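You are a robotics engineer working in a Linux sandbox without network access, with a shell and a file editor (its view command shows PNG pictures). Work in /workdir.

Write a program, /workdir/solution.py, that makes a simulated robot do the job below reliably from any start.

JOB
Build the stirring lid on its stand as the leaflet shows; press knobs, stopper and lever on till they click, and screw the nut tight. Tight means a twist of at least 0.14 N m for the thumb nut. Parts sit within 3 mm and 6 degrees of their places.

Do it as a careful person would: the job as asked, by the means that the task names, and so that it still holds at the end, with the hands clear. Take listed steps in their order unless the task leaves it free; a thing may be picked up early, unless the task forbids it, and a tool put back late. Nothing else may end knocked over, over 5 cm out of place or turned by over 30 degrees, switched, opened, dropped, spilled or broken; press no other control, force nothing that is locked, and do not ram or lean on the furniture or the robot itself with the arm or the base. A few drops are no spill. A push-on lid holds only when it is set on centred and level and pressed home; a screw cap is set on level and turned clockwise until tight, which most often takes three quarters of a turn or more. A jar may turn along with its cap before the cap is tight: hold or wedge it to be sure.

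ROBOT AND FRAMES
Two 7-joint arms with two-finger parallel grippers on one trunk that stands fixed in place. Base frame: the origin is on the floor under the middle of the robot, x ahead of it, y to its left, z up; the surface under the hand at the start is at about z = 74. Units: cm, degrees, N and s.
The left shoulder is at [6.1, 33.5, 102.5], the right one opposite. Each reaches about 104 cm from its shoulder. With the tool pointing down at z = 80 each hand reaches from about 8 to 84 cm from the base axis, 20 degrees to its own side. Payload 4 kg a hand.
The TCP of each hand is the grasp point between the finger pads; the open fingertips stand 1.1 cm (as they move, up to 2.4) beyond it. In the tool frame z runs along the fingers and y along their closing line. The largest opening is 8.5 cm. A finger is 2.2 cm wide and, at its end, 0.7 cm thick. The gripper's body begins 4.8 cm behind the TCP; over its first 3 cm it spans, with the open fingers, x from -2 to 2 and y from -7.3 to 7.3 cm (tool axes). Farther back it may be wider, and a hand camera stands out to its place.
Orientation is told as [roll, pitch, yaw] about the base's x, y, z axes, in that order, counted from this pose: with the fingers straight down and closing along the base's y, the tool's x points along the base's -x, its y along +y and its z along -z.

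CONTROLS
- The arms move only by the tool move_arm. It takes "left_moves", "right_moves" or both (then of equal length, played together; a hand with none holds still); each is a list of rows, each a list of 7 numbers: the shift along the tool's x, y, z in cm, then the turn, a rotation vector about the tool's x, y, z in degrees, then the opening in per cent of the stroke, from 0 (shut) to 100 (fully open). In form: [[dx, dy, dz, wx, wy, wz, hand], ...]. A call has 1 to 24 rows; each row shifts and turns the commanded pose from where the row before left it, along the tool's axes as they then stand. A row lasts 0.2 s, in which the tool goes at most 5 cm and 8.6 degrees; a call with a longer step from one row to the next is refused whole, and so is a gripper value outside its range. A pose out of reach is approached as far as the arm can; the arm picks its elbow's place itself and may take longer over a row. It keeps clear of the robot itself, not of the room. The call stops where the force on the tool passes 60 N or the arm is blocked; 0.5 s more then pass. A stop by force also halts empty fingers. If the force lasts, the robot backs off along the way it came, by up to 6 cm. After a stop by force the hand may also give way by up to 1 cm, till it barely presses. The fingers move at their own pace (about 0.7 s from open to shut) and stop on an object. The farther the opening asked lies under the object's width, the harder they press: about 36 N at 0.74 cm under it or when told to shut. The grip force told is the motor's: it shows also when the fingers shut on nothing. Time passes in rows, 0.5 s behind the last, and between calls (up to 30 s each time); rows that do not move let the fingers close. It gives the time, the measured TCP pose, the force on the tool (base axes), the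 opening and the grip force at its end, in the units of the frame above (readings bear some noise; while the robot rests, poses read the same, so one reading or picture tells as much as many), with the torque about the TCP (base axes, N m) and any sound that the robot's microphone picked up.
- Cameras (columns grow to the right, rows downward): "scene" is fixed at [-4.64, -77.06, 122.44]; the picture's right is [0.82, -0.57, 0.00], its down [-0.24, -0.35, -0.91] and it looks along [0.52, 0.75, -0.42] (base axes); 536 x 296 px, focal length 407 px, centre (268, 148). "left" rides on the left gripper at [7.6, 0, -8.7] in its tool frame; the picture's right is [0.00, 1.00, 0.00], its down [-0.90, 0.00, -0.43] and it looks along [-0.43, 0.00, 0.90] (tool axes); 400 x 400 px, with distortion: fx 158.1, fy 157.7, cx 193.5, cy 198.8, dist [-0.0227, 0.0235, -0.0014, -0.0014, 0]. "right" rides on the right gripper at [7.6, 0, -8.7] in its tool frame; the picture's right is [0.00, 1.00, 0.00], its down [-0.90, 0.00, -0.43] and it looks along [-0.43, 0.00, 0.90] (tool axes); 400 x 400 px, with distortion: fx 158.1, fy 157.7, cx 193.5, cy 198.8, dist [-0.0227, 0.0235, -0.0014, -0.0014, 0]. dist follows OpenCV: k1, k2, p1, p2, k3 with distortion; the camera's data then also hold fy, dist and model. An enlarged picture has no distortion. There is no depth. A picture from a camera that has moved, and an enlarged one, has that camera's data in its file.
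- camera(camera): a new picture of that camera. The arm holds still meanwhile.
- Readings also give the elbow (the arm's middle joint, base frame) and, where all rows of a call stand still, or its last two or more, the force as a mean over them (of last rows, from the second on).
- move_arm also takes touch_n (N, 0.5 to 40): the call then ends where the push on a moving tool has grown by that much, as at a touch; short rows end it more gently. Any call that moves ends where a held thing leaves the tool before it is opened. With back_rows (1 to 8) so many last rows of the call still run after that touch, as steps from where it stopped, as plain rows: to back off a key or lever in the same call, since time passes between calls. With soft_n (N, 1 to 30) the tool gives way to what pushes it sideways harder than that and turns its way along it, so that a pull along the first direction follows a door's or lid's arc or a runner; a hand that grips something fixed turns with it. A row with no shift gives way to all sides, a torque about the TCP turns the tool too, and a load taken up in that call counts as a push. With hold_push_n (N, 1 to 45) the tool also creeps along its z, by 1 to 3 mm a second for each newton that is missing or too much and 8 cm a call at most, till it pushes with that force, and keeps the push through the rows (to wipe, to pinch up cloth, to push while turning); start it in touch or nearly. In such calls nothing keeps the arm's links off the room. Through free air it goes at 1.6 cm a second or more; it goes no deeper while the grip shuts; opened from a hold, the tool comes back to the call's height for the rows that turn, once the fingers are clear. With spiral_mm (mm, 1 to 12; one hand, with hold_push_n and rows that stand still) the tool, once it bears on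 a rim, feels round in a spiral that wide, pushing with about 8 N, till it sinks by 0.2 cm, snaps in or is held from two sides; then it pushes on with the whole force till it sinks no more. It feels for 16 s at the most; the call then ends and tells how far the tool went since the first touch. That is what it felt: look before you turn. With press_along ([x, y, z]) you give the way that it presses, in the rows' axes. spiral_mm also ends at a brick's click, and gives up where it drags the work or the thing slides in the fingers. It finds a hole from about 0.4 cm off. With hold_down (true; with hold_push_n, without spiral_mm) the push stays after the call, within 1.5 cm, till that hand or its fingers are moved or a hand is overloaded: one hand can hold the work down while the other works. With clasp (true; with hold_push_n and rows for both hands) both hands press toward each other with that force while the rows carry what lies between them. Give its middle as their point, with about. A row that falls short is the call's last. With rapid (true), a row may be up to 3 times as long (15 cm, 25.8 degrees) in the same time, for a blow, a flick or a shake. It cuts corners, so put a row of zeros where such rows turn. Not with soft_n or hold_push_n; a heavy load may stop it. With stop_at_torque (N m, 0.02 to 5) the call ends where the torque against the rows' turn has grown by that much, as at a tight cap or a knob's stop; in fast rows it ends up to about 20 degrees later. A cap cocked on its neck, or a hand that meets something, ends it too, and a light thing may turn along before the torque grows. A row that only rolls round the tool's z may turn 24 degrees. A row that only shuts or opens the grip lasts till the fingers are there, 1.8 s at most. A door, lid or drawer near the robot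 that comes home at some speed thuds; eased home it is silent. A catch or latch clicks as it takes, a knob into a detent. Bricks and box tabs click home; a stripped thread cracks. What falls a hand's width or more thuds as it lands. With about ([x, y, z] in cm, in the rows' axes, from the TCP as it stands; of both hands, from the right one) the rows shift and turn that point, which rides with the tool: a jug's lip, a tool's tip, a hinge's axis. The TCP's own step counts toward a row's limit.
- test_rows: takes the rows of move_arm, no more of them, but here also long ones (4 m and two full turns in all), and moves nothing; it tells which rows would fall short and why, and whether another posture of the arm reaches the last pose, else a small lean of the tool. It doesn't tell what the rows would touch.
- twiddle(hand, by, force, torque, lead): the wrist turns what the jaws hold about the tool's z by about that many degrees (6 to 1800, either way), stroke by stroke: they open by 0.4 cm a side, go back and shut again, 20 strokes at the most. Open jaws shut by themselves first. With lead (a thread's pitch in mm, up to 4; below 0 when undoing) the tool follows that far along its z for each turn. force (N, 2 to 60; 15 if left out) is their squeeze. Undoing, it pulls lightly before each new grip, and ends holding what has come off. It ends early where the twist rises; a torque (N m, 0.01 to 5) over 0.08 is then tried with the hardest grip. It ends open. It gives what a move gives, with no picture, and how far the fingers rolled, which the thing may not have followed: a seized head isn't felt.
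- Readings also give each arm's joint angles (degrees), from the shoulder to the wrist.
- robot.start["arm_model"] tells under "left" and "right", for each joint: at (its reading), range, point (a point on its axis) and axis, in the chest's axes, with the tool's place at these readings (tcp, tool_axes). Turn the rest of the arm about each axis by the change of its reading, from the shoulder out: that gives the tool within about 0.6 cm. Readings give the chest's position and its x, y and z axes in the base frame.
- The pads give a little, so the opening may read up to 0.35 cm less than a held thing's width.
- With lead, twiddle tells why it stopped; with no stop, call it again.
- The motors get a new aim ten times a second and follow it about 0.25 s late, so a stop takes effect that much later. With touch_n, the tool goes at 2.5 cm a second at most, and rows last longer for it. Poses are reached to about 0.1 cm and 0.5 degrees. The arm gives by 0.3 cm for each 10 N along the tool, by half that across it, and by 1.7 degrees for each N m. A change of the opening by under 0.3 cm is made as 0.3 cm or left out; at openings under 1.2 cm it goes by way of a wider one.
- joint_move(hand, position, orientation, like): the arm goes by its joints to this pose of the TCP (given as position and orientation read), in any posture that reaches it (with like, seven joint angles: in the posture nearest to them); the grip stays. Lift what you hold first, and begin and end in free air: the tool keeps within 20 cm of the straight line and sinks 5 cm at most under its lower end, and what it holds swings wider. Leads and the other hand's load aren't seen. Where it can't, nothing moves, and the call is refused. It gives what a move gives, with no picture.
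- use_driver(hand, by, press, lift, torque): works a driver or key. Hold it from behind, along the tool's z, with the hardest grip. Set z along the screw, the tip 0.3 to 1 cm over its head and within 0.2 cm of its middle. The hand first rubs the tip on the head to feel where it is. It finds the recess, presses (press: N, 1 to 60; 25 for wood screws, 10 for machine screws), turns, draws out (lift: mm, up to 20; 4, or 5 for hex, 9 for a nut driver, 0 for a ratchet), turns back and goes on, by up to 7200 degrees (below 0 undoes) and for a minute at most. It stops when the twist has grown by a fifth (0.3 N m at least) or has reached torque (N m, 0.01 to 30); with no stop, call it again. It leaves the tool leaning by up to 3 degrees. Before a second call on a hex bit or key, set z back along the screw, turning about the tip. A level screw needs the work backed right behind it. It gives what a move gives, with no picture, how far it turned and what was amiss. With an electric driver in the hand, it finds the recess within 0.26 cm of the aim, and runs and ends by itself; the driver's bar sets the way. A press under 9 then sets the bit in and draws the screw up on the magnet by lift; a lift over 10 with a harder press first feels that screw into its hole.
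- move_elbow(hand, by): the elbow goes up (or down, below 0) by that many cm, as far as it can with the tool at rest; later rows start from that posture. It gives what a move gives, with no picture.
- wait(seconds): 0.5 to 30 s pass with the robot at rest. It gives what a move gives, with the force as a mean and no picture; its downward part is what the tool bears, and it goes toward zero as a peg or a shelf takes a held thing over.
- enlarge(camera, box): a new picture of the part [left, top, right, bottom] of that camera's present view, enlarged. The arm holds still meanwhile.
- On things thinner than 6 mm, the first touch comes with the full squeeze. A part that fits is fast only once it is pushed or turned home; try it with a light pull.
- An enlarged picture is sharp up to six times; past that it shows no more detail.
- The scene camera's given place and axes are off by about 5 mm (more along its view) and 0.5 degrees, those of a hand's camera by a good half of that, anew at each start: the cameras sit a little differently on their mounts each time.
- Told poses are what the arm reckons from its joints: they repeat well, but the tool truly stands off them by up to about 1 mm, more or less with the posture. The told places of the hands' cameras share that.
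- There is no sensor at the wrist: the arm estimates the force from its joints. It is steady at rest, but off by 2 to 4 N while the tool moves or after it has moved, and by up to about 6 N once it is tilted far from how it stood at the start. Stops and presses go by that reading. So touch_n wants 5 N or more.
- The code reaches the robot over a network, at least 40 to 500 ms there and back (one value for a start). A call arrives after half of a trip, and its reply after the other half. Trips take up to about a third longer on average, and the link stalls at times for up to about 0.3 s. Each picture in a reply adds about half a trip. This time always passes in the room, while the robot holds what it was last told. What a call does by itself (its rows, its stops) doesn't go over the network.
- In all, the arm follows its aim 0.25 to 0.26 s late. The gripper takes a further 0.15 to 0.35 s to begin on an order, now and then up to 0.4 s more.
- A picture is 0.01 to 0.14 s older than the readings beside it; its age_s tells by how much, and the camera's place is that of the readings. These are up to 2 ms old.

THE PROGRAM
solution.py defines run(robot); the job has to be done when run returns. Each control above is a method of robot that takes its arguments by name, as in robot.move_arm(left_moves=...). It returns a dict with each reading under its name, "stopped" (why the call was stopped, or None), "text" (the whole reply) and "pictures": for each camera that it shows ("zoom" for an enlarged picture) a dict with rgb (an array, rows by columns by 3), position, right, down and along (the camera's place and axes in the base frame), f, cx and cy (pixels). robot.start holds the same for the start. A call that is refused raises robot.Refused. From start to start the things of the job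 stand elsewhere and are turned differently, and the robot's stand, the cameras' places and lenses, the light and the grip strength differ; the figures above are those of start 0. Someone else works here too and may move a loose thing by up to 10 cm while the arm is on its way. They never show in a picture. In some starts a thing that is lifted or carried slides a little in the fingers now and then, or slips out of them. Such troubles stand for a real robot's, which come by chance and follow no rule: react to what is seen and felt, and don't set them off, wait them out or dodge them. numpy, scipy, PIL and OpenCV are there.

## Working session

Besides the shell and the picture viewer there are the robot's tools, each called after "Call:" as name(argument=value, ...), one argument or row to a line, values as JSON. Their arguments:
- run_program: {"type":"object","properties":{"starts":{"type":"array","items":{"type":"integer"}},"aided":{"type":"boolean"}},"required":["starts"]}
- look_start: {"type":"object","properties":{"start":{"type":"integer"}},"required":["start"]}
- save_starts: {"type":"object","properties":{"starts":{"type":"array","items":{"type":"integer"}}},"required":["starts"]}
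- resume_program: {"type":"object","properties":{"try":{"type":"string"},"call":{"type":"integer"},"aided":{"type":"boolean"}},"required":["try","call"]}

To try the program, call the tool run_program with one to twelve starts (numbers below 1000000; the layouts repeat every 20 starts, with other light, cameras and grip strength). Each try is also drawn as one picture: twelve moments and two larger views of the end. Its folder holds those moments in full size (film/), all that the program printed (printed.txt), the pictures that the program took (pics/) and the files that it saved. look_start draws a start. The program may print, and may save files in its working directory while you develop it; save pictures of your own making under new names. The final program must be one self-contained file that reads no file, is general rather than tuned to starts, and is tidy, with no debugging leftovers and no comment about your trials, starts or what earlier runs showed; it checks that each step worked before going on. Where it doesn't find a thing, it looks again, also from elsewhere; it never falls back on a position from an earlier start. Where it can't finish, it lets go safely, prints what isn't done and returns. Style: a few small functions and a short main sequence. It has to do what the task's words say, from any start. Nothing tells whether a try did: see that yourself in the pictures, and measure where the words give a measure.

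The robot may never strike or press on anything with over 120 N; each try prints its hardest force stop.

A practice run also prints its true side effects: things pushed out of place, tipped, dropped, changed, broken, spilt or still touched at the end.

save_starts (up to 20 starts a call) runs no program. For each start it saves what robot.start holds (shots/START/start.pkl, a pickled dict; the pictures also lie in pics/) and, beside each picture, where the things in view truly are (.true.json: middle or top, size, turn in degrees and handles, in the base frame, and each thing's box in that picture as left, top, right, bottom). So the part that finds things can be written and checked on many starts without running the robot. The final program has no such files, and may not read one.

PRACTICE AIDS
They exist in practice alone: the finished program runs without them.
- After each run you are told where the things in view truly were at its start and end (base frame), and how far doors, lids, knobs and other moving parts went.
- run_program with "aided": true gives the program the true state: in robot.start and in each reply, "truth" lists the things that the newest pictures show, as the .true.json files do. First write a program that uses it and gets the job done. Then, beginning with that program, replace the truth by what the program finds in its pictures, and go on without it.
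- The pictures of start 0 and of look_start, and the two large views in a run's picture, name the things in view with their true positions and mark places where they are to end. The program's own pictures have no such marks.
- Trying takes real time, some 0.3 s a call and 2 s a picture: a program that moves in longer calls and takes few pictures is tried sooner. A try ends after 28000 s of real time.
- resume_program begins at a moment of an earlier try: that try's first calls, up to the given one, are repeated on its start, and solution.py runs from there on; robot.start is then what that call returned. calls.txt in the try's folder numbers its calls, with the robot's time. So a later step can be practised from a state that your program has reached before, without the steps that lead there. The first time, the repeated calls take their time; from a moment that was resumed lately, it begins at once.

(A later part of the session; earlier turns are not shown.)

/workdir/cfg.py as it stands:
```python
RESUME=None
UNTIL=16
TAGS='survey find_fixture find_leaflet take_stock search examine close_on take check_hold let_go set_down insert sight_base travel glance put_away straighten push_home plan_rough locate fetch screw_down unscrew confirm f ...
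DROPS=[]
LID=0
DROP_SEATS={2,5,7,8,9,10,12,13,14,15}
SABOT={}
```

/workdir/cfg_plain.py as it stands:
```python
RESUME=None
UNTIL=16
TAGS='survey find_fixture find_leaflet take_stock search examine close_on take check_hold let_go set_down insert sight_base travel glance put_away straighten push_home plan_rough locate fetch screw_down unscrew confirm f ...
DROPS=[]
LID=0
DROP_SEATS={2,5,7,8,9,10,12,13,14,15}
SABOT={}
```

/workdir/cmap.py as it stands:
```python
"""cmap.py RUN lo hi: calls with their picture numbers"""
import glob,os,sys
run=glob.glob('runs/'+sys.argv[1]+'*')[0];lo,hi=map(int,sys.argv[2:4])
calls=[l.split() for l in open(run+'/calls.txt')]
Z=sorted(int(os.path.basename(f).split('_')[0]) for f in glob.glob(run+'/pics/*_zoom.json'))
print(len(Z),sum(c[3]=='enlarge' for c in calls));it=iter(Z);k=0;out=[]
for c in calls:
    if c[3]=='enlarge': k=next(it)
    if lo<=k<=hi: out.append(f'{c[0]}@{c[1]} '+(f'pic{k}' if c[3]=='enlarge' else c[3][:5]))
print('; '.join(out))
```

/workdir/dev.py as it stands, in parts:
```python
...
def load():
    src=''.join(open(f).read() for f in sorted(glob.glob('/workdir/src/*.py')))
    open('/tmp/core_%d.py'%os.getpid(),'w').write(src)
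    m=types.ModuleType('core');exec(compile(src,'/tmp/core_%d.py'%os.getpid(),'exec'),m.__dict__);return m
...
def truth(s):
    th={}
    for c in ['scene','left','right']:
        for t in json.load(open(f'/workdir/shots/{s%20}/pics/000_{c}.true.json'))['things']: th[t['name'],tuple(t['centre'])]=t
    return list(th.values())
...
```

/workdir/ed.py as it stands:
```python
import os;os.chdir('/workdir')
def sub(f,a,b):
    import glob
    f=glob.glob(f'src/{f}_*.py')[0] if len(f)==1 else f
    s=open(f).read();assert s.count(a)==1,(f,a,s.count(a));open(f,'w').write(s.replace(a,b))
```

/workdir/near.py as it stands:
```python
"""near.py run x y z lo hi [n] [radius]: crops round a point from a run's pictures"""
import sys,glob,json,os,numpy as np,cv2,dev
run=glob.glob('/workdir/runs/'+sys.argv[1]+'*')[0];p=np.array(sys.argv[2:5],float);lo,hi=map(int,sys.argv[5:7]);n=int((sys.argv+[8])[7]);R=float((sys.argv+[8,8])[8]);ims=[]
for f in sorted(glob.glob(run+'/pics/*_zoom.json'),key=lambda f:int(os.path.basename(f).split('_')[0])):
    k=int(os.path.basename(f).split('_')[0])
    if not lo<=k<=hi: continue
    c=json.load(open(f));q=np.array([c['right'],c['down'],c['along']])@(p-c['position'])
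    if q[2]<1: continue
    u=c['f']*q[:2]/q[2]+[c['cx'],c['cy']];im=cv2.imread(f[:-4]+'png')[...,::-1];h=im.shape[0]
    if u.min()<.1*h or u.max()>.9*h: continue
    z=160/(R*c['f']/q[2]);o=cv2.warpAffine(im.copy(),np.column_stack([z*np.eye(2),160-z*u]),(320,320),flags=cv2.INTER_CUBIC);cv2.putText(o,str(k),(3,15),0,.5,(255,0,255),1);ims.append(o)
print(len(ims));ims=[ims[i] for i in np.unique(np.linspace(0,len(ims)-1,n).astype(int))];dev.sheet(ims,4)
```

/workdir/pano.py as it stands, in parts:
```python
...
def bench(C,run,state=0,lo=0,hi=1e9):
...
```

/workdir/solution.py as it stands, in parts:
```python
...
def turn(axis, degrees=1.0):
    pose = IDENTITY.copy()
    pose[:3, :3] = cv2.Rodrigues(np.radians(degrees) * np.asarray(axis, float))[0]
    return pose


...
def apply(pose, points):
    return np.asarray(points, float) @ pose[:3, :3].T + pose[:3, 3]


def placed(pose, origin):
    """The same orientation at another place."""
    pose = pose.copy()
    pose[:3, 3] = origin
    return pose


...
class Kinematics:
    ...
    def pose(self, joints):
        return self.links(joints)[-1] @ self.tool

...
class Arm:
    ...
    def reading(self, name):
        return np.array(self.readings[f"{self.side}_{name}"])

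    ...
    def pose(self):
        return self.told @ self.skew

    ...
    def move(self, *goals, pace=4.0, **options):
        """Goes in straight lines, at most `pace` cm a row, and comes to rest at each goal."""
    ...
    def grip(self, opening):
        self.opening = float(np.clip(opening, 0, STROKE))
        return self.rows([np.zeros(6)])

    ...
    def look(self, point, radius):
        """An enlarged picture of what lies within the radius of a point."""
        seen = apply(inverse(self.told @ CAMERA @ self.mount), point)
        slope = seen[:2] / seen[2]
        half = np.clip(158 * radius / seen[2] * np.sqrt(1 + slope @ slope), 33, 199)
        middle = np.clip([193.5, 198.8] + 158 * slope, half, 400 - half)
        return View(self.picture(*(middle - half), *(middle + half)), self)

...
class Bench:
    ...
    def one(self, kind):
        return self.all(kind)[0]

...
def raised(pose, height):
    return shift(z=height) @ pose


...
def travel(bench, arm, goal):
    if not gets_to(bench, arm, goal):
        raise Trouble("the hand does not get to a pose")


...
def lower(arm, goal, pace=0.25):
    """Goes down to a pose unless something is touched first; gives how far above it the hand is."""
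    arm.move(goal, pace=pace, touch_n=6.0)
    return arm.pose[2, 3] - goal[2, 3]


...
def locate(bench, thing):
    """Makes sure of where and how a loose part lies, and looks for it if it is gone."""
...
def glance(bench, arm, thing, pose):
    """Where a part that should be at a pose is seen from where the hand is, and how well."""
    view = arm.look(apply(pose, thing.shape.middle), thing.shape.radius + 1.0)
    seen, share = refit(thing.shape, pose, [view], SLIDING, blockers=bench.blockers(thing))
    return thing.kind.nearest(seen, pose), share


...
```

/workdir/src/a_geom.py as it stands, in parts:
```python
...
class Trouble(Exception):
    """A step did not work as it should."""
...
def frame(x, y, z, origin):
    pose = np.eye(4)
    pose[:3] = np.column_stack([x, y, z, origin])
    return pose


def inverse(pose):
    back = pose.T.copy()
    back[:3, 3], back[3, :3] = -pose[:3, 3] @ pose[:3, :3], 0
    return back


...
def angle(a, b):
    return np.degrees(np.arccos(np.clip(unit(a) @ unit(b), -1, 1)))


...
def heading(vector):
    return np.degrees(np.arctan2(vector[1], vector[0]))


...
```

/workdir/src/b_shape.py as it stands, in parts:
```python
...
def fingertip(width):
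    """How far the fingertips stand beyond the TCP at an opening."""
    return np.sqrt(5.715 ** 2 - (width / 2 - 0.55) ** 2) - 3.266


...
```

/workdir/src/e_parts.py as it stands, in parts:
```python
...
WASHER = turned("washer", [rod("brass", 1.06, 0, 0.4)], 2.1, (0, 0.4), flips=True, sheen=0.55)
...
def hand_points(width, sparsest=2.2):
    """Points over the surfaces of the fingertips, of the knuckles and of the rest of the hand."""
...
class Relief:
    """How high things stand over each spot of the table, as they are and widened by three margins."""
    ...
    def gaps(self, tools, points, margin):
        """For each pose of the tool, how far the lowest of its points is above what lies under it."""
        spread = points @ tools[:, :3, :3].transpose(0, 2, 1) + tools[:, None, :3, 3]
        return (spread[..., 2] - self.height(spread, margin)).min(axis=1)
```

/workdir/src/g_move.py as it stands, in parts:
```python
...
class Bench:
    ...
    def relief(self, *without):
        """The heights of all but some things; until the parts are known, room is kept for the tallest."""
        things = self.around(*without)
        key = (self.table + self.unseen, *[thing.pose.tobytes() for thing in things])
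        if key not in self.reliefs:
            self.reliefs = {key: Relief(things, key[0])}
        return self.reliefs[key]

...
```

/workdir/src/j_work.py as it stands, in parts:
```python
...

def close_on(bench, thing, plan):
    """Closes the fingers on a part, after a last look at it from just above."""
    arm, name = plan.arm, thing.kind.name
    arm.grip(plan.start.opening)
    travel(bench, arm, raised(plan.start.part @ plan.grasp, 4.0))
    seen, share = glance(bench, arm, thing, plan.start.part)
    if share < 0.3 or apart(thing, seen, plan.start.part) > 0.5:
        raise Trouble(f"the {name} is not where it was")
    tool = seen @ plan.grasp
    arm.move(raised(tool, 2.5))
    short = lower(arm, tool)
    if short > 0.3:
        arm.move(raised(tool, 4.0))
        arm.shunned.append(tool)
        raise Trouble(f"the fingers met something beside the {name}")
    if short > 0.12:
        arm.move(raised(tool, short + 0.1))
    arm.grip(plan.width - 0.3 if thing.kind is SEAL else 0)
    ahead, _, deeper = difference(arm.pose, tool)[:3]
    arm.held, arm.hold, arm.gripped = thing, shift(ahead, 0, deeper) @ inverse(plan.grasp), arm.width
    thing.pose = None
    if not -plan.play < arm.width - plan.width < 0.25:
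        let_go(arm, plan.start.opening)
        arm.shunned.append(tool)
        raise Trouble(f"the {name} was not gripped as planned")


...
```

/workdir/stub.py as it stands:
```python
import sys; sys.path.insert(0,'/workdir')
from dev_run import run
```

View /workdir/v/a.png

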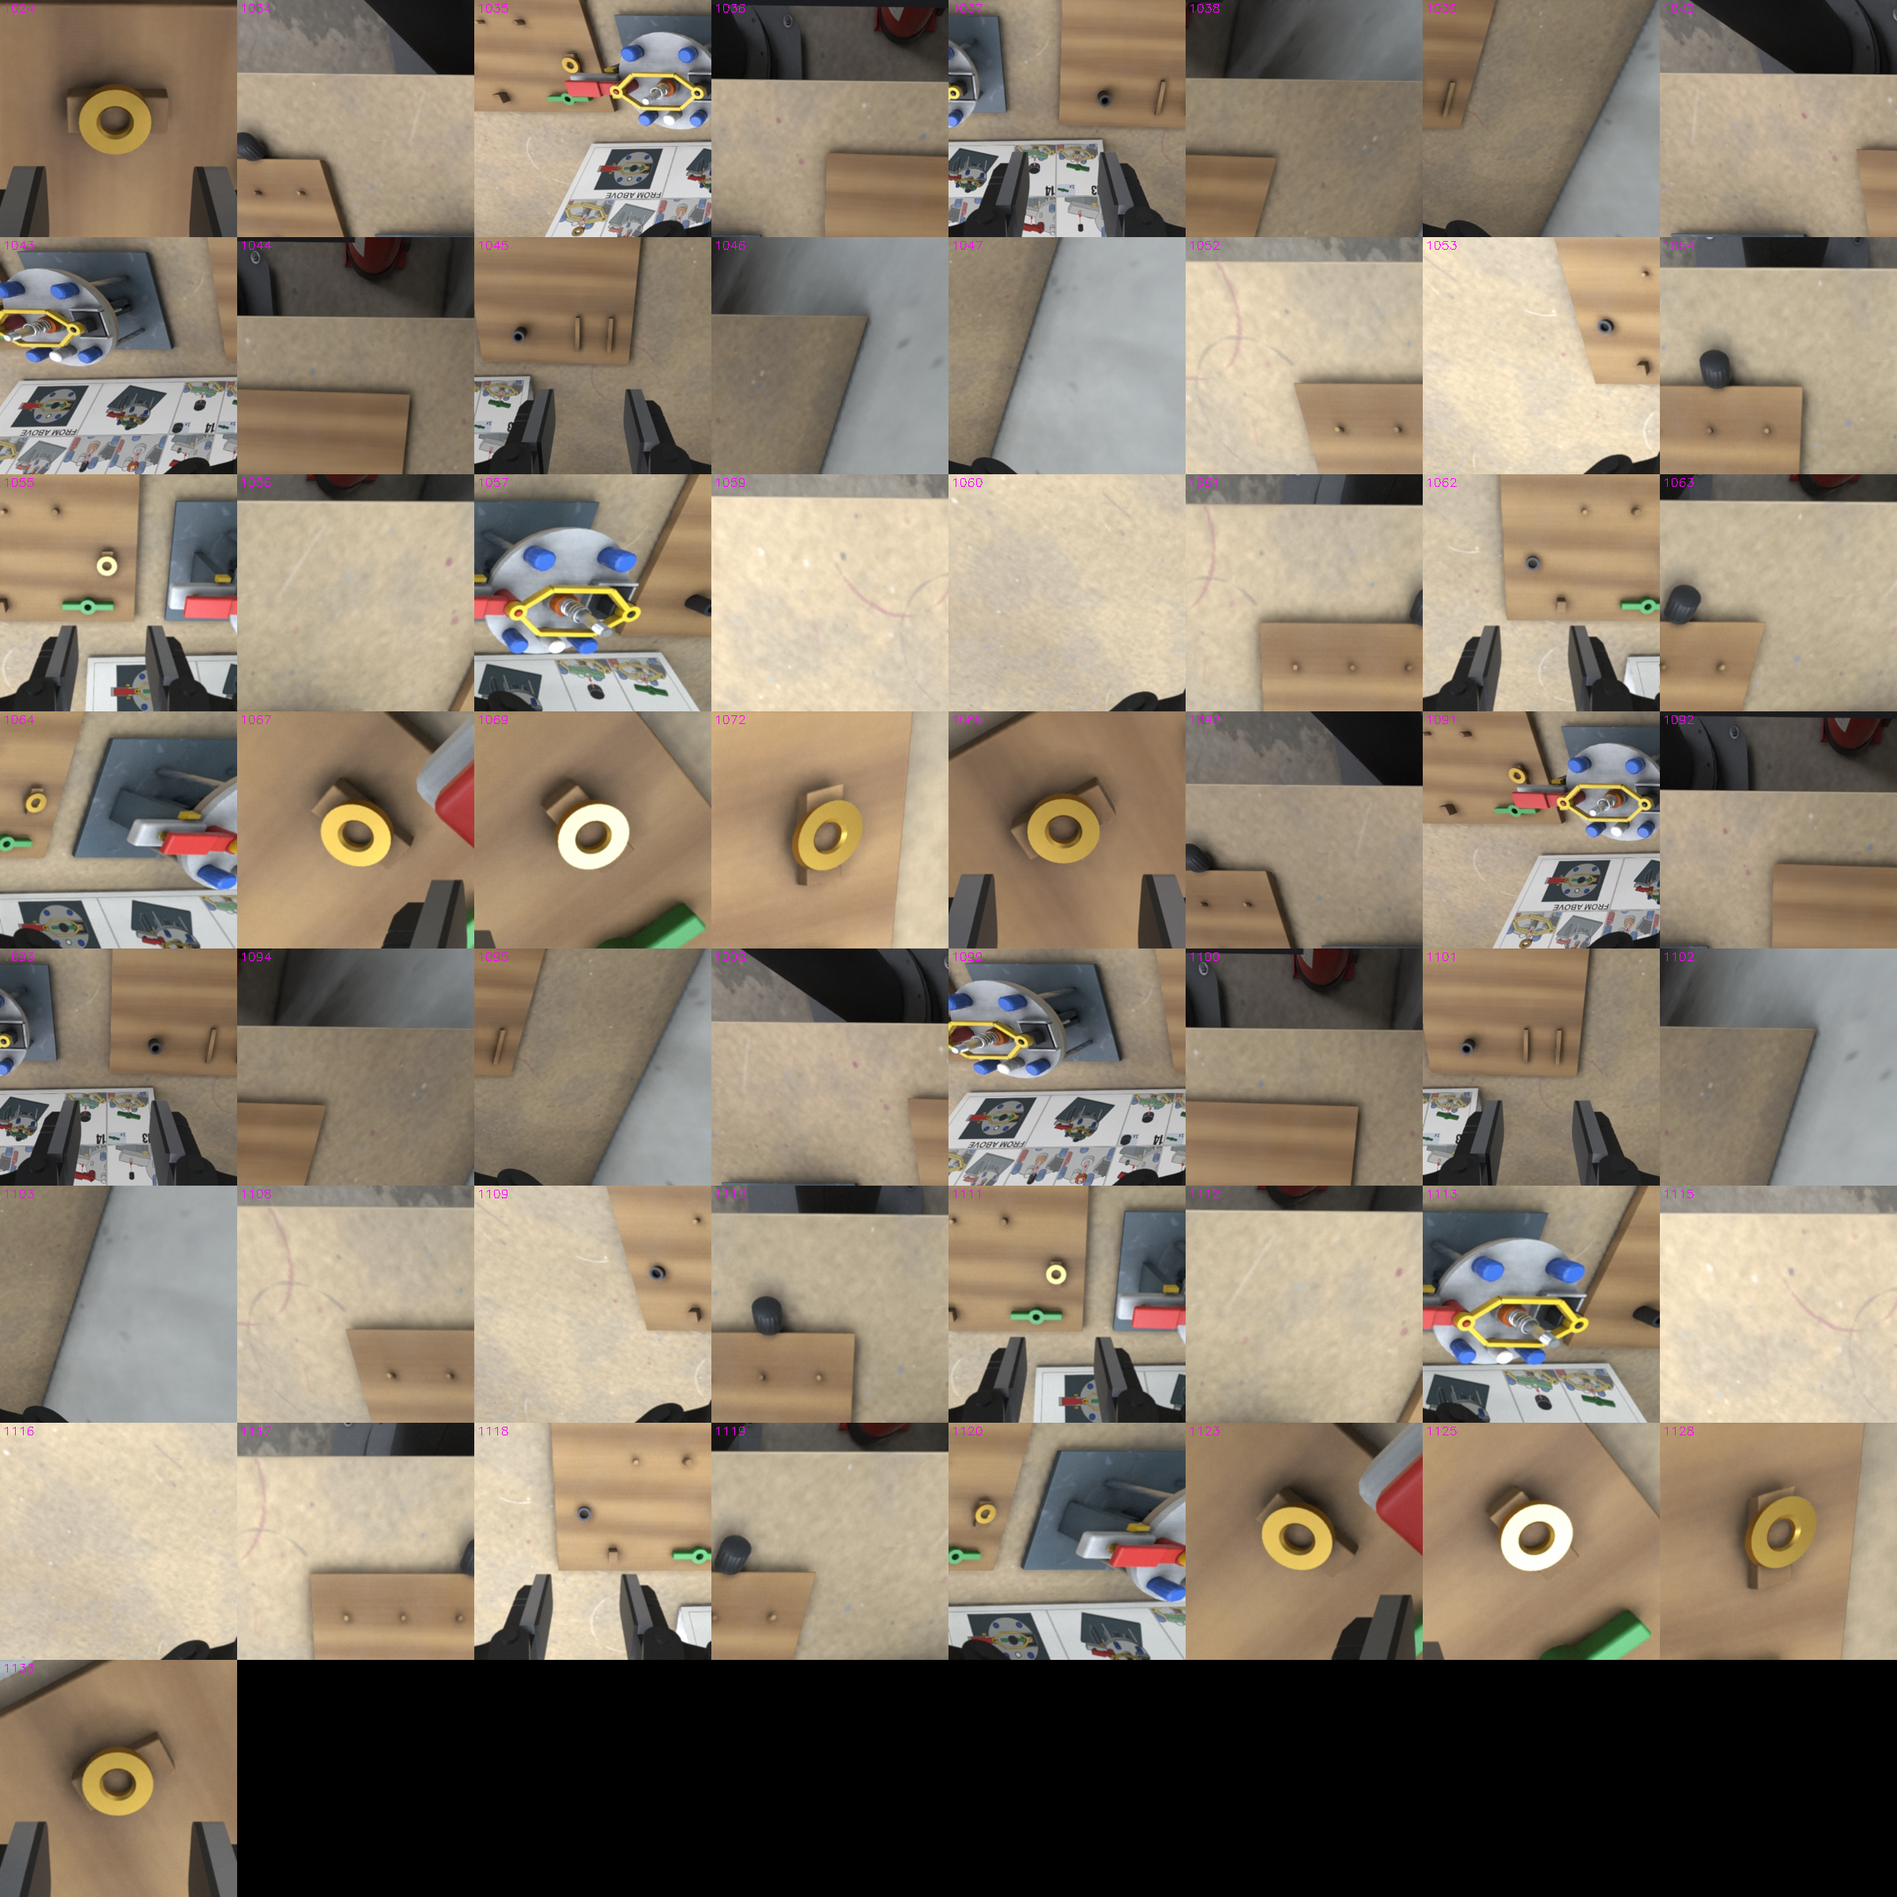

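```bash
cd /workdir; grep -n -A8 "def fingertip" src/*.py; cat > wz.py <<'EOF'
import glob,json,os,dev,sys,numpy as np,re
C=dev.load()
for run in sorted(glob.glob('runs/049*')+glob.glob('runs/05[89]*')):
    s=int(run.split('start')[1]);w=[t for t in dev.truth(s) if t['name']=='thrust washer']
    if not w: print(run,'?');continue
    p=np.array(w[0]['centre']);out=[]
    for f in sorted(glob.glob(run+'/pics/*_zoom.json'),key=lambda f:int(os.path.basename(f).split('_')[0])):
        c=json.load(open(f));T=C.frame(c['right'],c['down'],c['along'],c['position'])@C.inverse(C.CAMERA);d=T[:3,3]-p
        if np.linalg.norm(d[:2])<1.2 and 5.5<d[2]<7: out.append('%s z%.2f tilt%.0f yaw%.0f'%(os.path.basename(f)[:-10],d[2]-4,C.angle(T[:3,2],-C.Z),C.heading(-T[:3,0])))
    print(run[5:],out,open(run+'/printed.txt').read().count('washer'))
print(C.fingertip(2.1),C.fingertip(1.2),C.fingertip(2.7),C.fingertip(3.3))
EOF
python wz.py
```

```text
src/b_shape.py:121:def fingertip(width):
src/b_shape.py-122-    """How far the fingertips stand beyond the TCP at an opening."""
src/b_shape.py-123-    return np.sqrt(5.715 ** 2 - (width / 2 - 0.55) ** 2) - 3.266
src/b_shape.py-124-
src/b_shape.py-125-
src/b_shape.py-126-@functools.cache
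src/b_shape.py-127-def fingers(width):
src/b_shape.py-128-    """The fingers in the tool frame: two pads with rounded ends, each with a wider part behind it."""
src/b_shape.py-129-    arc = np.radians(np.arange(0, 91, 18))
--
src/h_survey.py:67:def fingertip_views(bench, arm):
src/h_survey.py-68-    """Pictures of those fingertips that stand out against the bare table."""
src/h_survey.py-69-    eye, found = (arm.pose @ CAMERA)[:3, 3], []
src/h_survey.py-70-    for tip in apply(arm.pose, [(1, 4.5 * side, 0) for side in PAIR]):
src/h_survey.py-71-        behind = eye + (tip - eye) * (bench.table - eye[2]) / (tip[2] - eye[2])
src/h_survey.py-72-        ahead, aside, _ = behind - bench.one(STAND).pose[:3, 3]
src/h_survey.py-73-        if -21 < ahead < 8 and abs(aside) > 13:
src/h_survey.py-74-            found.append(arm.look(tip, 1))
src/h_survey.py-75-    return found
049_start47 ['1149 z2.21 tilt0 yaw-62', '1154 z1.80 tilt0 yaw-62'] 0
049_start48 ['893 z2.23 tilt0 yaw121', '898 z1.70 tilt0 yaw121'] 0
049_start49 ['868 z2.21 tilt0 yaw122', '873 z1.69 tilt0 yaw122'] 0
049_start50 ['971 z2.21 tilt0 yaw-121', '976 z1.72 tilt0 yaw-120'] 0
049_start51 ['843 z2.15 tilt0 yaw122', '848 z1.84 tilt0 yaw122'] 0
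049_start52 ['814 z2.24 tilt0 yaw-47', '819 z1.71 tilt0 yaw-47'] 0
049_start53 ['847 z2.26 tilt0 yaw73', '853 z1.84 tilt0 yaw74'] 0
049_start54 ['1022 z2.27 tilt0 yaw123', '1027 z1.69 tilt0 yaw124'] 0
058_start59 ['956 z2.18 tilt0 yaw-58', '961 z1.67 tilt0 yaw-58'] 0
058_start60 ['849 z2.13 tilt1 yaw-60', '854 z1.67 tilt0 yaw-60'] 0
058_start61 ['829 z2.25 tilt0 yaw-61', '834 z1.71 tilt0 yaw-60'] 0
058_start62 ['935 z2.29 tilt0 yaw120', '940 z1.82 tilt0 yaw120'] 0
058_start63 ['948 z2.28 tilt0 yaw-46', '953 z1.77 tilt0 yaw-46'] 0
058_start64 ['941 z2.19 tilt0 yaw-61', '946 z1.71 tilt0 yaw-61'] 0
058_start65 ['956 z2.19 tilt0 yaw-61', '962 z1.56 tilt0 yaw-61'] 0
058_start66 ['827 z2.28 tilt0 yaw-47', '833 z1.76 tilt0 yaw-47'] 0
058_start67 ['857 z2.22 tilt0 yaw-60', '862 z1.72 tilt0 yaw-60'] 0
058_start68 ['937 z2.27 tilt0 yaw-61', '942 z1.78 tilt0 yaw-60'] 0
059_start69 ['965 z2.41 tilt0 yaw-61', '1024 z2.39 tilt0 yaw-89', '1080 z2.37 tilt0 yaw-119', '1133 z2.34 tilt0 yaw-118'] 6
059_start70 ['1029 z2.38 tilt0 yaw64', '1083 z2.27 tilt1 yaw-65', '1133 z2.00 tilt0 yaw24', '1139 z1.56 tilt0 yaw24'] 2
059_start71 ['838 z2.12 tilt0 yaw120', '843 z1.65 tilt0 yaw121'] 0
059_start72 ['890 z2.34 tilt1 yaw-90', '895 z1.84 tilt0 yaw-90'] 10
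059_start73 ['813 z2.41 tilt0 yaw-91', '866 z2.22 tilt0 yaw-50', '871 z1.72 tilt0 yaw-50'] 1
059_start74 ['1052 z2.21 tilt0 yaw-57', '1057 z1.76 tilt0 yaw-56'] 0
059_start75 ['1077 z2.17 tilt0 yaw121', '1082 z1.71 tilt0 yaw121'] 0
059_start76 ['1069 z2.23 tilt0 yaw-58', '1074 z1.76 tilt0 yaw-58'] 0
059_start77 ['886 z2.30 tilt0 yaw-50', '892 z1.79 tilt0 yaw-50'] 0
059_start78 ['809 z2.27 tilt0 yaw119', '865 z2.29 tilt0 yaw-60', '870 z1.67 tilt0 yaw-60'] 1
2.4270857186590824 2.4487812731547303 2.3927299811883582 2.342139174449935
```

```bash
cd /workdir; cat src/f_find.py; sed -n '/^def look_round/,$p' src/h_survey.py
```

```text
# ---------------------------------------------------------------------------------- telling things

CROSS = 0.5 * np.array([0 * X, X, -X, Y, -Y])


def candidates(kind, views, level, blockers=()):
    """Places where the pictures show a patch of a kind's colour and about its size."""
    colour = kind.shape.colours[0]
    own = np.vstack([piece.corners for piece in kind.shape.pieces if piece.colour == colour])
    radius = np.sort(np.ptp(own, axis=0))[1] / 2
    found = []
    for view in views:
        eye = view.camera[:3, 3]
        shrink = min(4 * (eye[2] - level) / (radius * view.focal), 1.0)
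        like = cv2.resize(view.likeness(colour), None, fx=shrink, fy=shrink, interpolation=cv2.INTER_AREA)
        blob = cv2.GaussianBlur(like, (0, 0), 2.5) - cv2.GaussianBlur(like, (0, 0), 6.0)
        for row, column in np.argwhere((blob == cv2.dilate(blob, np.ones((7, 7)))) & (blob > 0.06)):
            ray = view.ray((np.array([column, row]) + 0.5) / shrink - 0.5)
            point = eye + ray * (level - eye[2]) / ray[2]
            if ray[2] < -0.4 and view.shows(point + CROSS, blockers).sum() > 3:
                found.append((blob[row, column], point))
    places = []
    for _, point in sorted(found, key=lambda pair: -pair[0]):
        if all(np.linalg.norm(point - other) > max(radius, 1.0) for other in places):
            places.append(point)
    return places


def attitudes(kind, tilt):
    """A tilt turned to every heading that makes a difference."""
    if kind.round and abs(tilt[2, 2]) > 0.99:
        return [tilt]
    return [turn(Z, yaw) @ tilt for yaw in range(0, 360, 15 if kind.shape.radius < 4 else 6)]


def hole_shows(kind, pose, views, blockers):
    """Evidence that the end which the pose takes for the underside has the hole; the other end is evenly lit."""
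    rings = [radius * turn(Z, yaw)[:3, 0] for radius in (0.18, 0.31, 0.4, 0.47) for yaw in range(0, 360, 20)]
    evidence = 0.0
    for view, (sign, end) in itertools.product(views, ((1, pose), (-1, pose @ kind.flip))):
        points = apply(end, np.multiply(rings, kind.shape.corners[:, 0].max()))
        if angle(view.camera[:3, 3] - end[:3, 3], -end[:3, 2]) < 57 and view.shows(points, blockers).all():
            evidence += sign * np.clip(shades(view, points[None]).std() - 0.23, -0.15, 0.15)
    return evidence


def seated(kind, pose, views, relief, blockers):
    """Fits a thing without changing its tilt, set down on the top that it is nearest to."""
    pose, _ = fit(kind.shape, pose, views, LEVEL, reach=0.5, blockers=blockers)
    corners = apply(pose, kind.shape.corners)
    lowest = corners[:, 2].min()
    drops = relief.height(corners[corners[:, 2] < lowest + 0.05], Relief.EXACT) - lowest
    drop = drops[abs(drops).argmin()]
    if abs(drop) > 0.35:
        return pose, fit(kind.shape, pose, views, LEVEL, reach=0.2, blockers=blockers)[1] - 0.15
    return fit(kind.shape, shift(z=drop) @ pose, views, SLIDING, reach=0.2, blockers=blockers)


def distinct(ranks, count):
    """The best few of some scored poses that are turned well away from one another."""
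    chosen = []
    for score, pose in ranks:
        if len(chosen) < count and all(np.linalg.norm(difference(pose, other)[3:]) > 40 for _, other in chosen):
            chosen.append((score, pose))
    return chosen


def stripes(views, point):
    """How much fine texture the pictures show at a point, which tells a steel coil from a white stopper."""
    ticks = np.arange(-0.42, 0.43, 0.06)
    grid = np.stack(np.meshgrid(ticks, ticks, 0), axis=-1)[:, :, 0]
    patches = [shades(view, point + grid @ view.camera[:3, :3].T) for view in views]
    return np.mean([np.std(patch - cv2.GaussianBlur(patch, (0, 0), 2)) for patch in patches])


def shaft_shows(pose, views):
    """How well the pictures show a streak where a paddle that lies would have its shaft; an upright one is a mirror."""
    along, across = apply(pose, np.outer(np.arange(7.5, 12.5, 0.25), Z)), unit(np.cross(pose[:3, 2], Z))
    points = along + np.arange(-0.7, 0.71, 0.1)[:, None, None] * across
    streak = np.mean([np.ptp(np.median(shades(view, points), axis=1)) for view in views])
    return 1.0 if pose[2, 2] > 0.7 else ramp(streak, 0.3, 0.8)


def recognise(kind, middle, views, relief, blockers):
    """The likeliest pose of a thing of this kind near a point, and how well it explains the pictures."""
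    ranked = [match(kind.shape, attitudes(kind, tilt), middle, views,
                    slack=max(1.5, 2.5 * np.linalg.norm(tilt[:2, :3] @ kind.shape.patch)))
              for tilt in kind.rests + kind.leans]
    best = max(ranks[0][0] for ranks in ranked)
    if best < 0.3 * kind.contrast:
        return ranked[0][0][1], 0.0
    tried = []
    for number, ranks in enumerate(ranked):
        for score, pose in distinct(ranks, 1 if kind.round else 4):
            if score < 0.85 * best:
                continue
            if number < len(kind.rests):
                tried.append(seated(kind, pose, views, relief, blockers))
            pose, share = fit(kind.shape, pose, views, blockers=blockers)
            tried.append((pose, share - 0.12))
    if kind is PADDLE:
        ends_swapped = max(tried, key=lambda pair: pair[1])[0] @ shift(z=7.55) @ turn(Y, 180)
        pose, share = fit(kind.shape, ends_swapped, views, blockers=blockers)
        tried = [(pose, share * shaft_shows(pose, views)) for pose, share in [*tried, (pose, share - 0.12)]]
    tried = [(pose, share * (foot(kind.shape, pose)[2] > relief.table - 1.0)) for pose, share in tried]
    pose, share = max(tried, key=lambda pair: pair[1])
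    if kind in (STOPPER, LONG_SPRING):
        share *= ramp(stripes(views, apply(pose, kind.shape.middle)), 0.18 if kind is STOPPER else 0.05, 0.11)
    return pose, share * ramp(best / kind.contrast, 0.2, 0.6)
def look_round(bench, arm, thing):
    """Close pictures of a part from several sides; none if the hand does not get to two of them."""
    radius, span = thing.shape.radius + 2.0, 17 + thing.shape.radius
    views = look_from(bench, arm, thing.middle, radius, [(-0.1, 0.6, 1), (-0.55, 0, 1), (-0.1, -0.6, 1)], span)
    if len(views) < 2:
        views += look_from(bench, arm, thing.middle, radius, [(0, 0, 1), (0.4, 0, 1)], span)
    return views if len(views) > 1 else []


def examine(bench, arm, thing):
    """Finds just how a loose part lies; tells whether it is still there."""
    kind, views = thing.kind, look_round(bench, arm, thing)
    if not views:
        return False
    pose, share = recognise(kind, thing.middle, views, bench.relief(thing), bench.blockers(thing))
    if share < (0.58 if kind is LID else 0.35):
        return False
    thing.pose = pose
    if kind.hole and not hole_is_down(bench, arm, thing, views):
        thing.pose = pose @ kind.flip
    return True


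def hole_is_down(bench, arm, thing, views):
    """Looks at the ends of a part until it is plain whether the hole is in the end taken for its underside."""
    axis = unit(thing.pose[:3, 2] * [1, 1, 0])
    for side, veer in itertools.product((0, 25, -25), (0, 180)):
        evidence = hole_shows(thing.kind, thing.pose, views, bench.blockers(thing))
        if abs(evidence) > 0.1:
            break
        views = views + look_from(bench, arm, thing.middle, 2.0, [apply(turn(Z, side + veer), axis) + 0.9 * Z], 18)
    return evidence > 0
```

```bash
cd /workdir; python cmap.py 059_start72 885 925 | fold -w 220; python near.py 059_start72 44.5 8 84 880 1100 8 6
```

```text
554 554
828@1572.1 pic890; 829@1573.6 move_; 830@1577.0 move_; 831@1578.7 move_; 832@1580.6 move_; 833@1581.0 pic895; 834@1584.4 move_; 835@1586.0 move_; 836@1588.1 move_; 837@1588.6 pic899; 838@1590.5 move_; 839@1591.0 pic901; 
840@1593.6 move_; 841@1594.0 pic903; 842@1599.8 joint; 843@1605.2 joint; 844@1610.5 joint; 845@1611.8 move_; 846@1612.2 pic909; 847@1612.9 pic910; 848@1613.5 pic911; 849@1614.2 pic912; 850@1614.8 pic913; 851@1615.4 pic91
4; 852@1617.7 move_; 853@1618.1 pic916; 854@1618.7 pic917; 855@1619.3 pic918; 856@1619.9 pic919; 857@1620.5 pic920; 858@1621.2 pic921; 859@1624.1 move_; 860@1626.4 joint; 861@1628.5 joint; 862@1629.8 move_
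17
```

View /workdir/v/a.png

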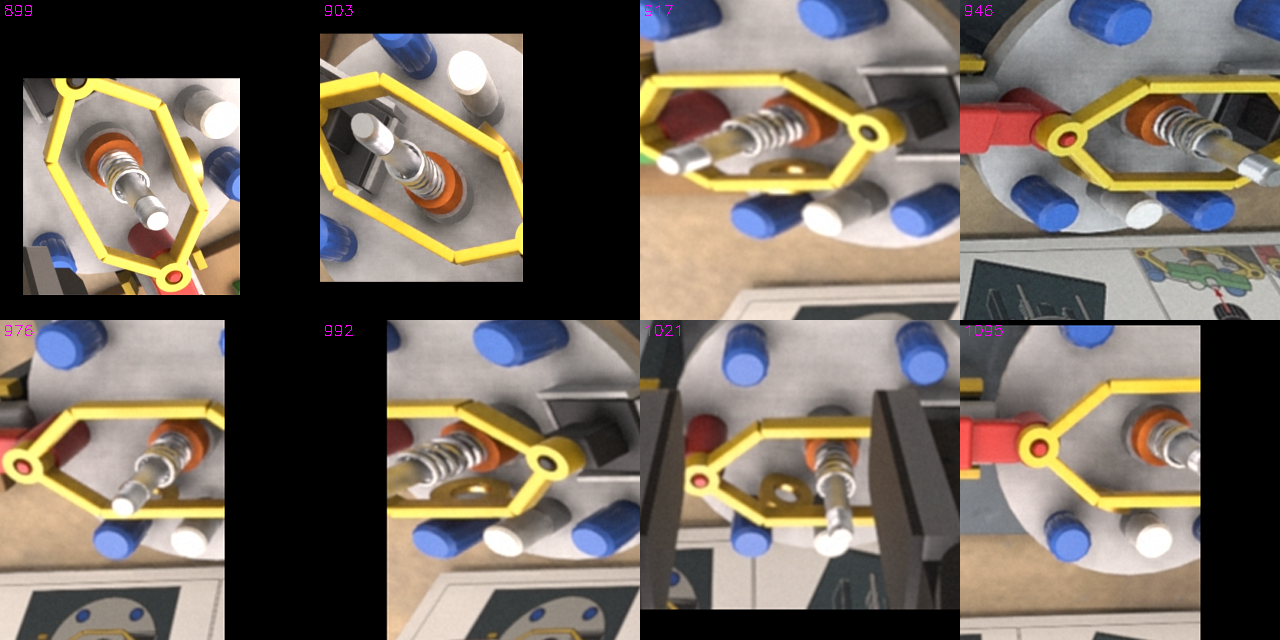

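```bash
cd /workdir; sed -n '126,135p' src/b_shape.py; cat >> sabot.py <<'EOF'
def washer_probe(C,b,r):
    t=b.one(C.WASHER);C.locate(b,t);a=b.arms[1]
    def true():
        x=[x for x in r.last['truth'] if x['name']=='thrust washer'];return x and (x[0]['centre'],x[0]['tilt'])
    print('seen',t.middle,true())
    for yaw,op in ((-90,2.6),(-60,2.6),(-45,2.6),(-120,2.6),(-60,2.75),(-45,2.45)):
        tool=C.placed(C.turn(C.Z,yaw)@C.DOWN,t.middle+[0,0,C.fingertip(2.1)-.2])
        a.grip(3.3);C.travel(b,a,C.raised(tool,4));seen,sh=C.glance(b,a,t,t.pose);m=C.apply(seen,t.shape.middle)
        tool=C.placed(tool,m+[0,0,C.fingertip(2.1)-.2])
        a.grip(0);a.move(C.raised(tool,1.2));s=C.lower(a,C.raised(tool,0.0),.15);f1=a.reading('force')[2]
        a.move(C.raised(tool,1.0));a.grip(op);w0=a.width
        s2=C.lower(a,C.raised(tool,-.3),.15)-.3;f2=a.reading('force')[2]
        a.grip(0);w=a.width;f3=a.reading('force')[2];z=a.pose[2,3]-tool[2,3];p=a.pose
        a.move(C.raised(p,2.));a.look(m+[0,0,2],2);tr=true()
        print('yaw',yaw,'top-touch %.2f F%.1f | open %.2f touch %.2f F%.1f | shut w%.2f z%.2f F%.1f | after %.2f'%(s,f1,w0,s2,f2,w,z,f3,a.width),tr)
        C.lower(a,p,.15);a.grip(3.3);a.move(C.raised(p,4))
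EOF
cp cfg_plain.py cfg.py; cat >> cfg.py <<'EOF'
RESUME=('052_start58',7)
import sabot
EXP=sabot.washer_probe
EOF
cp stub.py solution.py
```

```text
@functools.cache
def fingers(width):
    """The fingers in the tool frame: two pads with rounded ends, each with a wider part behind it."""
    arc = np.radians(np.arange(0, 91, 18))
    corner = np.column_stack([0.6 + 0.5 * np.cos(arc), 0.5 * np.sin(arc) - 0.5])
    pad = prism("dark", [(1.1, -3.75), *corner, *corner[::-1] * [-1, 1], (-1.1, -3.75)], -0.65, 0)
    back = Piece("", [block("", (-1.1, 1.1), (-5.0, -0.9), (-1.4, 0)).rings[0],
                      block("", (-0.75, 0.75), (-5.0, -0.3), (-0.65, 0)).rings[0]])
    sides = [turn(Z, yaw) @ shift(0, width / 2, fingertip(width)) @ turn(X, 90) for yaw in (0, 180)]
    return Shape([piece.moved(side) for side in sides for piece in (pad, back)], 0.1, creases=False)
```

Call:
resume_program(
  try="052_start58",
  call=431,
  aided=true,
)

```text
start 58: the program ran to its end; ended at 982 s after 107 calls; force stops 0; side effects: none; picture: runs/060_start58/film.png
truly, at the start (base frame, cm): stirring paddle middle [54.6, 30.3, 81.9], turned -81.0 degrees; pouring lid middle [41.9, 33.8, 76.6], turned -81.0 degrees; spout shutter middle [53.4, -13.5, 76.4], turned 174.0 degrees; link frame middle [53.0, 41.0, 76.3], turned -81.0 degrees; shaft seal middle [53.0, -25.9, 75.6], turned 7.0 degrees; long spring middle [42.9, -8.4, 76.1], turned 89.0 degrees; thrust washer middle [52.4, -7.7, 76.1], turned -90.0 degrees; drive bar middle [57.4, -10.0, 75.7], turned -90.0 degrees; clamp knob middle [41.8, -2.2, 75.0], turned 90.0 degrees; clamp knob middle [41.4, -12.9, 76.2], turned -90.0 degrees; clamp knob middle [49.1, -21.4, 75.9], turned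 172.0 degrees; clamp knob middle [36.5, -20.3, 75.0], turned -143.0 degrees; vent stopper middle [60.9, -10.3, 74.6], turned -17.0 degrees; thumb lever middle [57.4, -21.0, 76.7], turned -90.0 degrees; thumb nut middle [33.5, -25.5, 74.8], turned 75.0 degrees; small parts board middle [48.9, -15.5, 75.2], turned -90.0 degrees
truly, at the end (base frame, cm): stirring paddle middle [53.0, 9.0, 81.8], turned -91.0 degrees; pouring lid middle [53.0, 6.3, 82.9], turned -90.0 degrees; spout shutter middle [53.4, -13.5, 76.4], turned 174.0 degrees; link frame middle [53.0, 41.0, 76.3], turned -81.0 degrees; shaft seal middle [53.0, -25.9, 75.6], turned 7.0 degrees; long spring middle [42.9, -8.4, 76.1], turned 89.0 degrees; thrust washer middle [52.7, -7.7, 76.1], turned -83.0 degrees; drive bar middle [57.4, -10.0, 75.7], turned -90.0 degrees; clamp knob middle [56.8, 12.0, 83.8], turned 41.0 degrees; clamp knob middle [49.2, 12.0, 83.8], turned -89.0 degrees; clamp knob middle [49.2, 6.0, 83.8], turned 176.0 degrees; clamp knob middle [56.8, 6.0, 83.8], turned -59.0 degrees; vent stopper middle [56.6, 9.0, 83.9], turned -91.0 degrees; thumb lever middle [57.4, -21.0, 76.7], turned -90.0 degrees; thumb nut middle [33.5, -25.5, 74.8], turned 75.0 degrees; small parts board middle [48.9, -15.5, 75.2], turned -90.0 degrees
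seen [52.41 -7.63 76.13] ([52.4, -7.7, 76.1], 0)
yaw -90 top-touch 0.35 F1.1 | open 2.61 touch -0.07 F2.4 | shut w2.07 z-0.05 F2.5 | after 2.07 ([52.4, -7.7, 78.0], 0)
yaw -60 top-touch 0.34 F2.5 | open 2.61 touch -0.07 F6.0 | shut w2.01 z-0.03 F5.3 | after 2.01 ([52.5, -7.7, 77.9], 0)
yaw -45 top-touch 0.33 F0.8 | open 2.61 touch -0.07 F1.3 | shut w2.07 z-0.04 F1.1 | after 2.07 ([52.5, -7.6, 78.1], 0)
yaw -120 top-touch 0.35 F1.8 | open 2.61 touch -0.10 F4.6 | shut w2.07 z-0.07 F5.1 | after 2.07 ([52.6, -7.8, 77.9], 0)
yaw -60 top-touch 0.34 F2.0 | open 2.79 touch -0.09 F4.1 | shut w1.92 z-0.04 F5.3 | after 1.92 ([52.6, -7.7, 77.9], 0)
yaw -45 top-touch 0.34 F1.7 | open 2.49 touch -0.08 F1.8 | shut w2.07 z-0.03 F3.1 | after 2.07 ([52.7, -7.7, 78.0], 0)
```

```bash
cd /workdir; python - <<'EOF'
from ed import sub
sub('j','''def close_on(bench, thing, plan):''','''def straddle(bench, thing, plan, tool):
    """Lowers the open fingers round a part; round the thin washer, until their tips rest on the top that it lies on."""
    arm, snug, beyond = plan.arm, round(plan.width + 0.5, 1), 0.0
    arm.move(raised(tool, 2.5))
    gap = bench.relief(thing).gaps(tool[None], hand_points(snug)[0], Relief.EXACT)[0]
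    if thing.kind is WASHER and abs(thing.pose[2, 2]) > 0.99 and gap < 0.3:
        arm.grip(snug)
        beyond = max(gap, 0.0) + 0.3
    short = lower(arm, raised(tool, -beyond), 0.15 if beyond else 0.25) - beyond
    if short > 0.3:
        arm.move(raised(tool, 4.0))
        arm.shunned.append(tool)
        raise Trouble(f"the fingers met something beside the {thing.kind.name}")
    if short > 0.12:
        arm.move(raised(tool, short + 0.1))


def close_on(bench, thing, plan):''')
sub('j','''    arm.move(raised(tool, 2.5))
    short = lower(arm, tool)
    if short > 0.3:
        arm.move(raised(tool, 4.0))
        arm.shunned.append(tool)
        raise Trouble(f"the fingers met something beside the {name}")
    if short > 0.12:
        arm.move(raised(tool, short + 0.1))
    arm.grip(plan.width''','''    straddle(bench, thing, plan, tool)
    arm.grip(plan.width''')
EOF
awk 'length>120' src/*.py; python near.py 059_start76 37.3 -5.0 75.6 700 1100 12 3
```

```text
21
```

View /workdir/v/a.png

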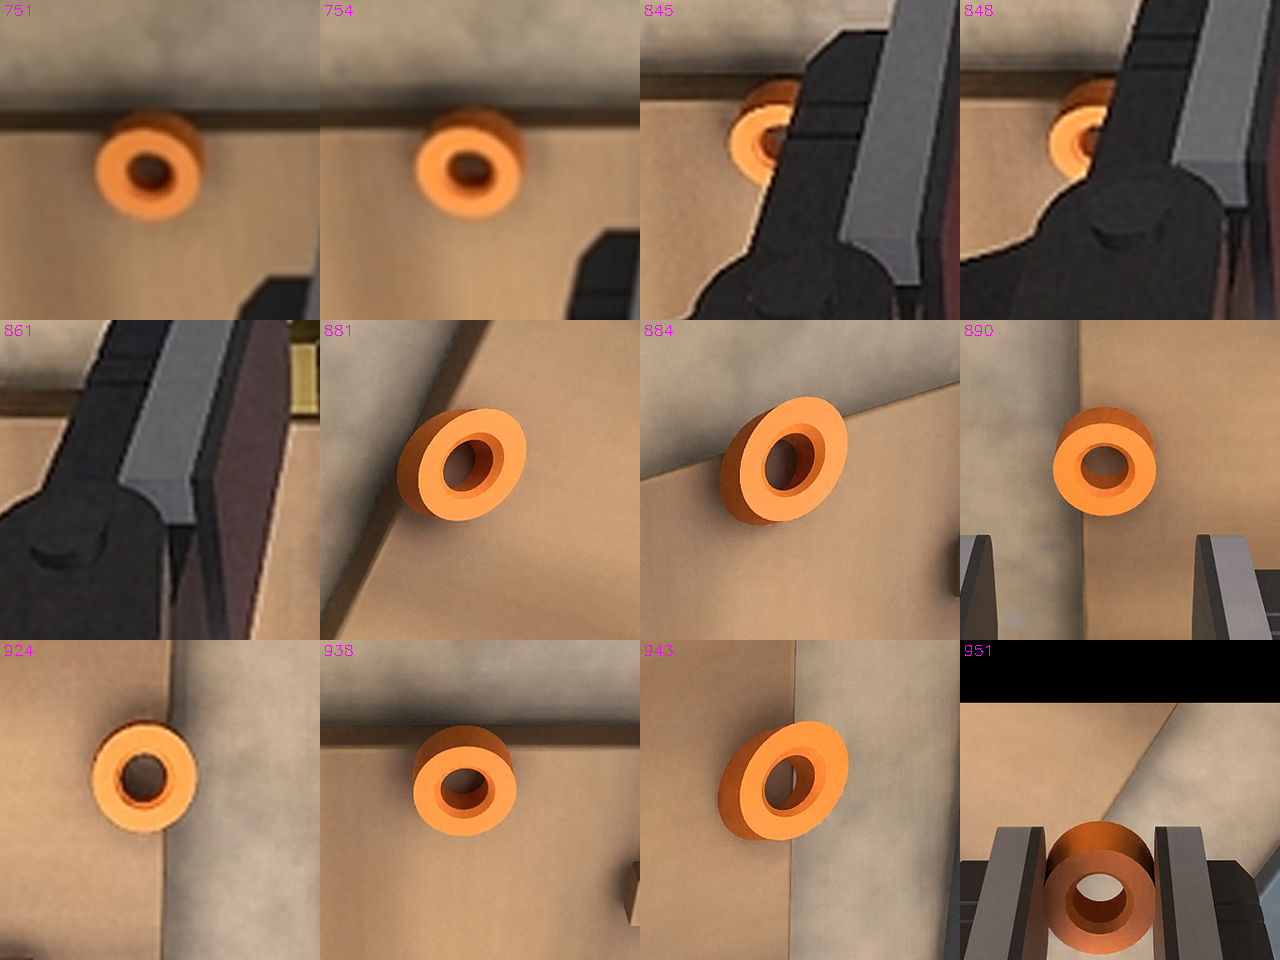

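```bash
cd /workdir; cp cfg_plain.py cfg.py; cat src/*.py > solution.py; python -c "import solution"; cp solution.py bak/solution_061.py; cp -r src bak/src_061
```

```text
(no output)
```

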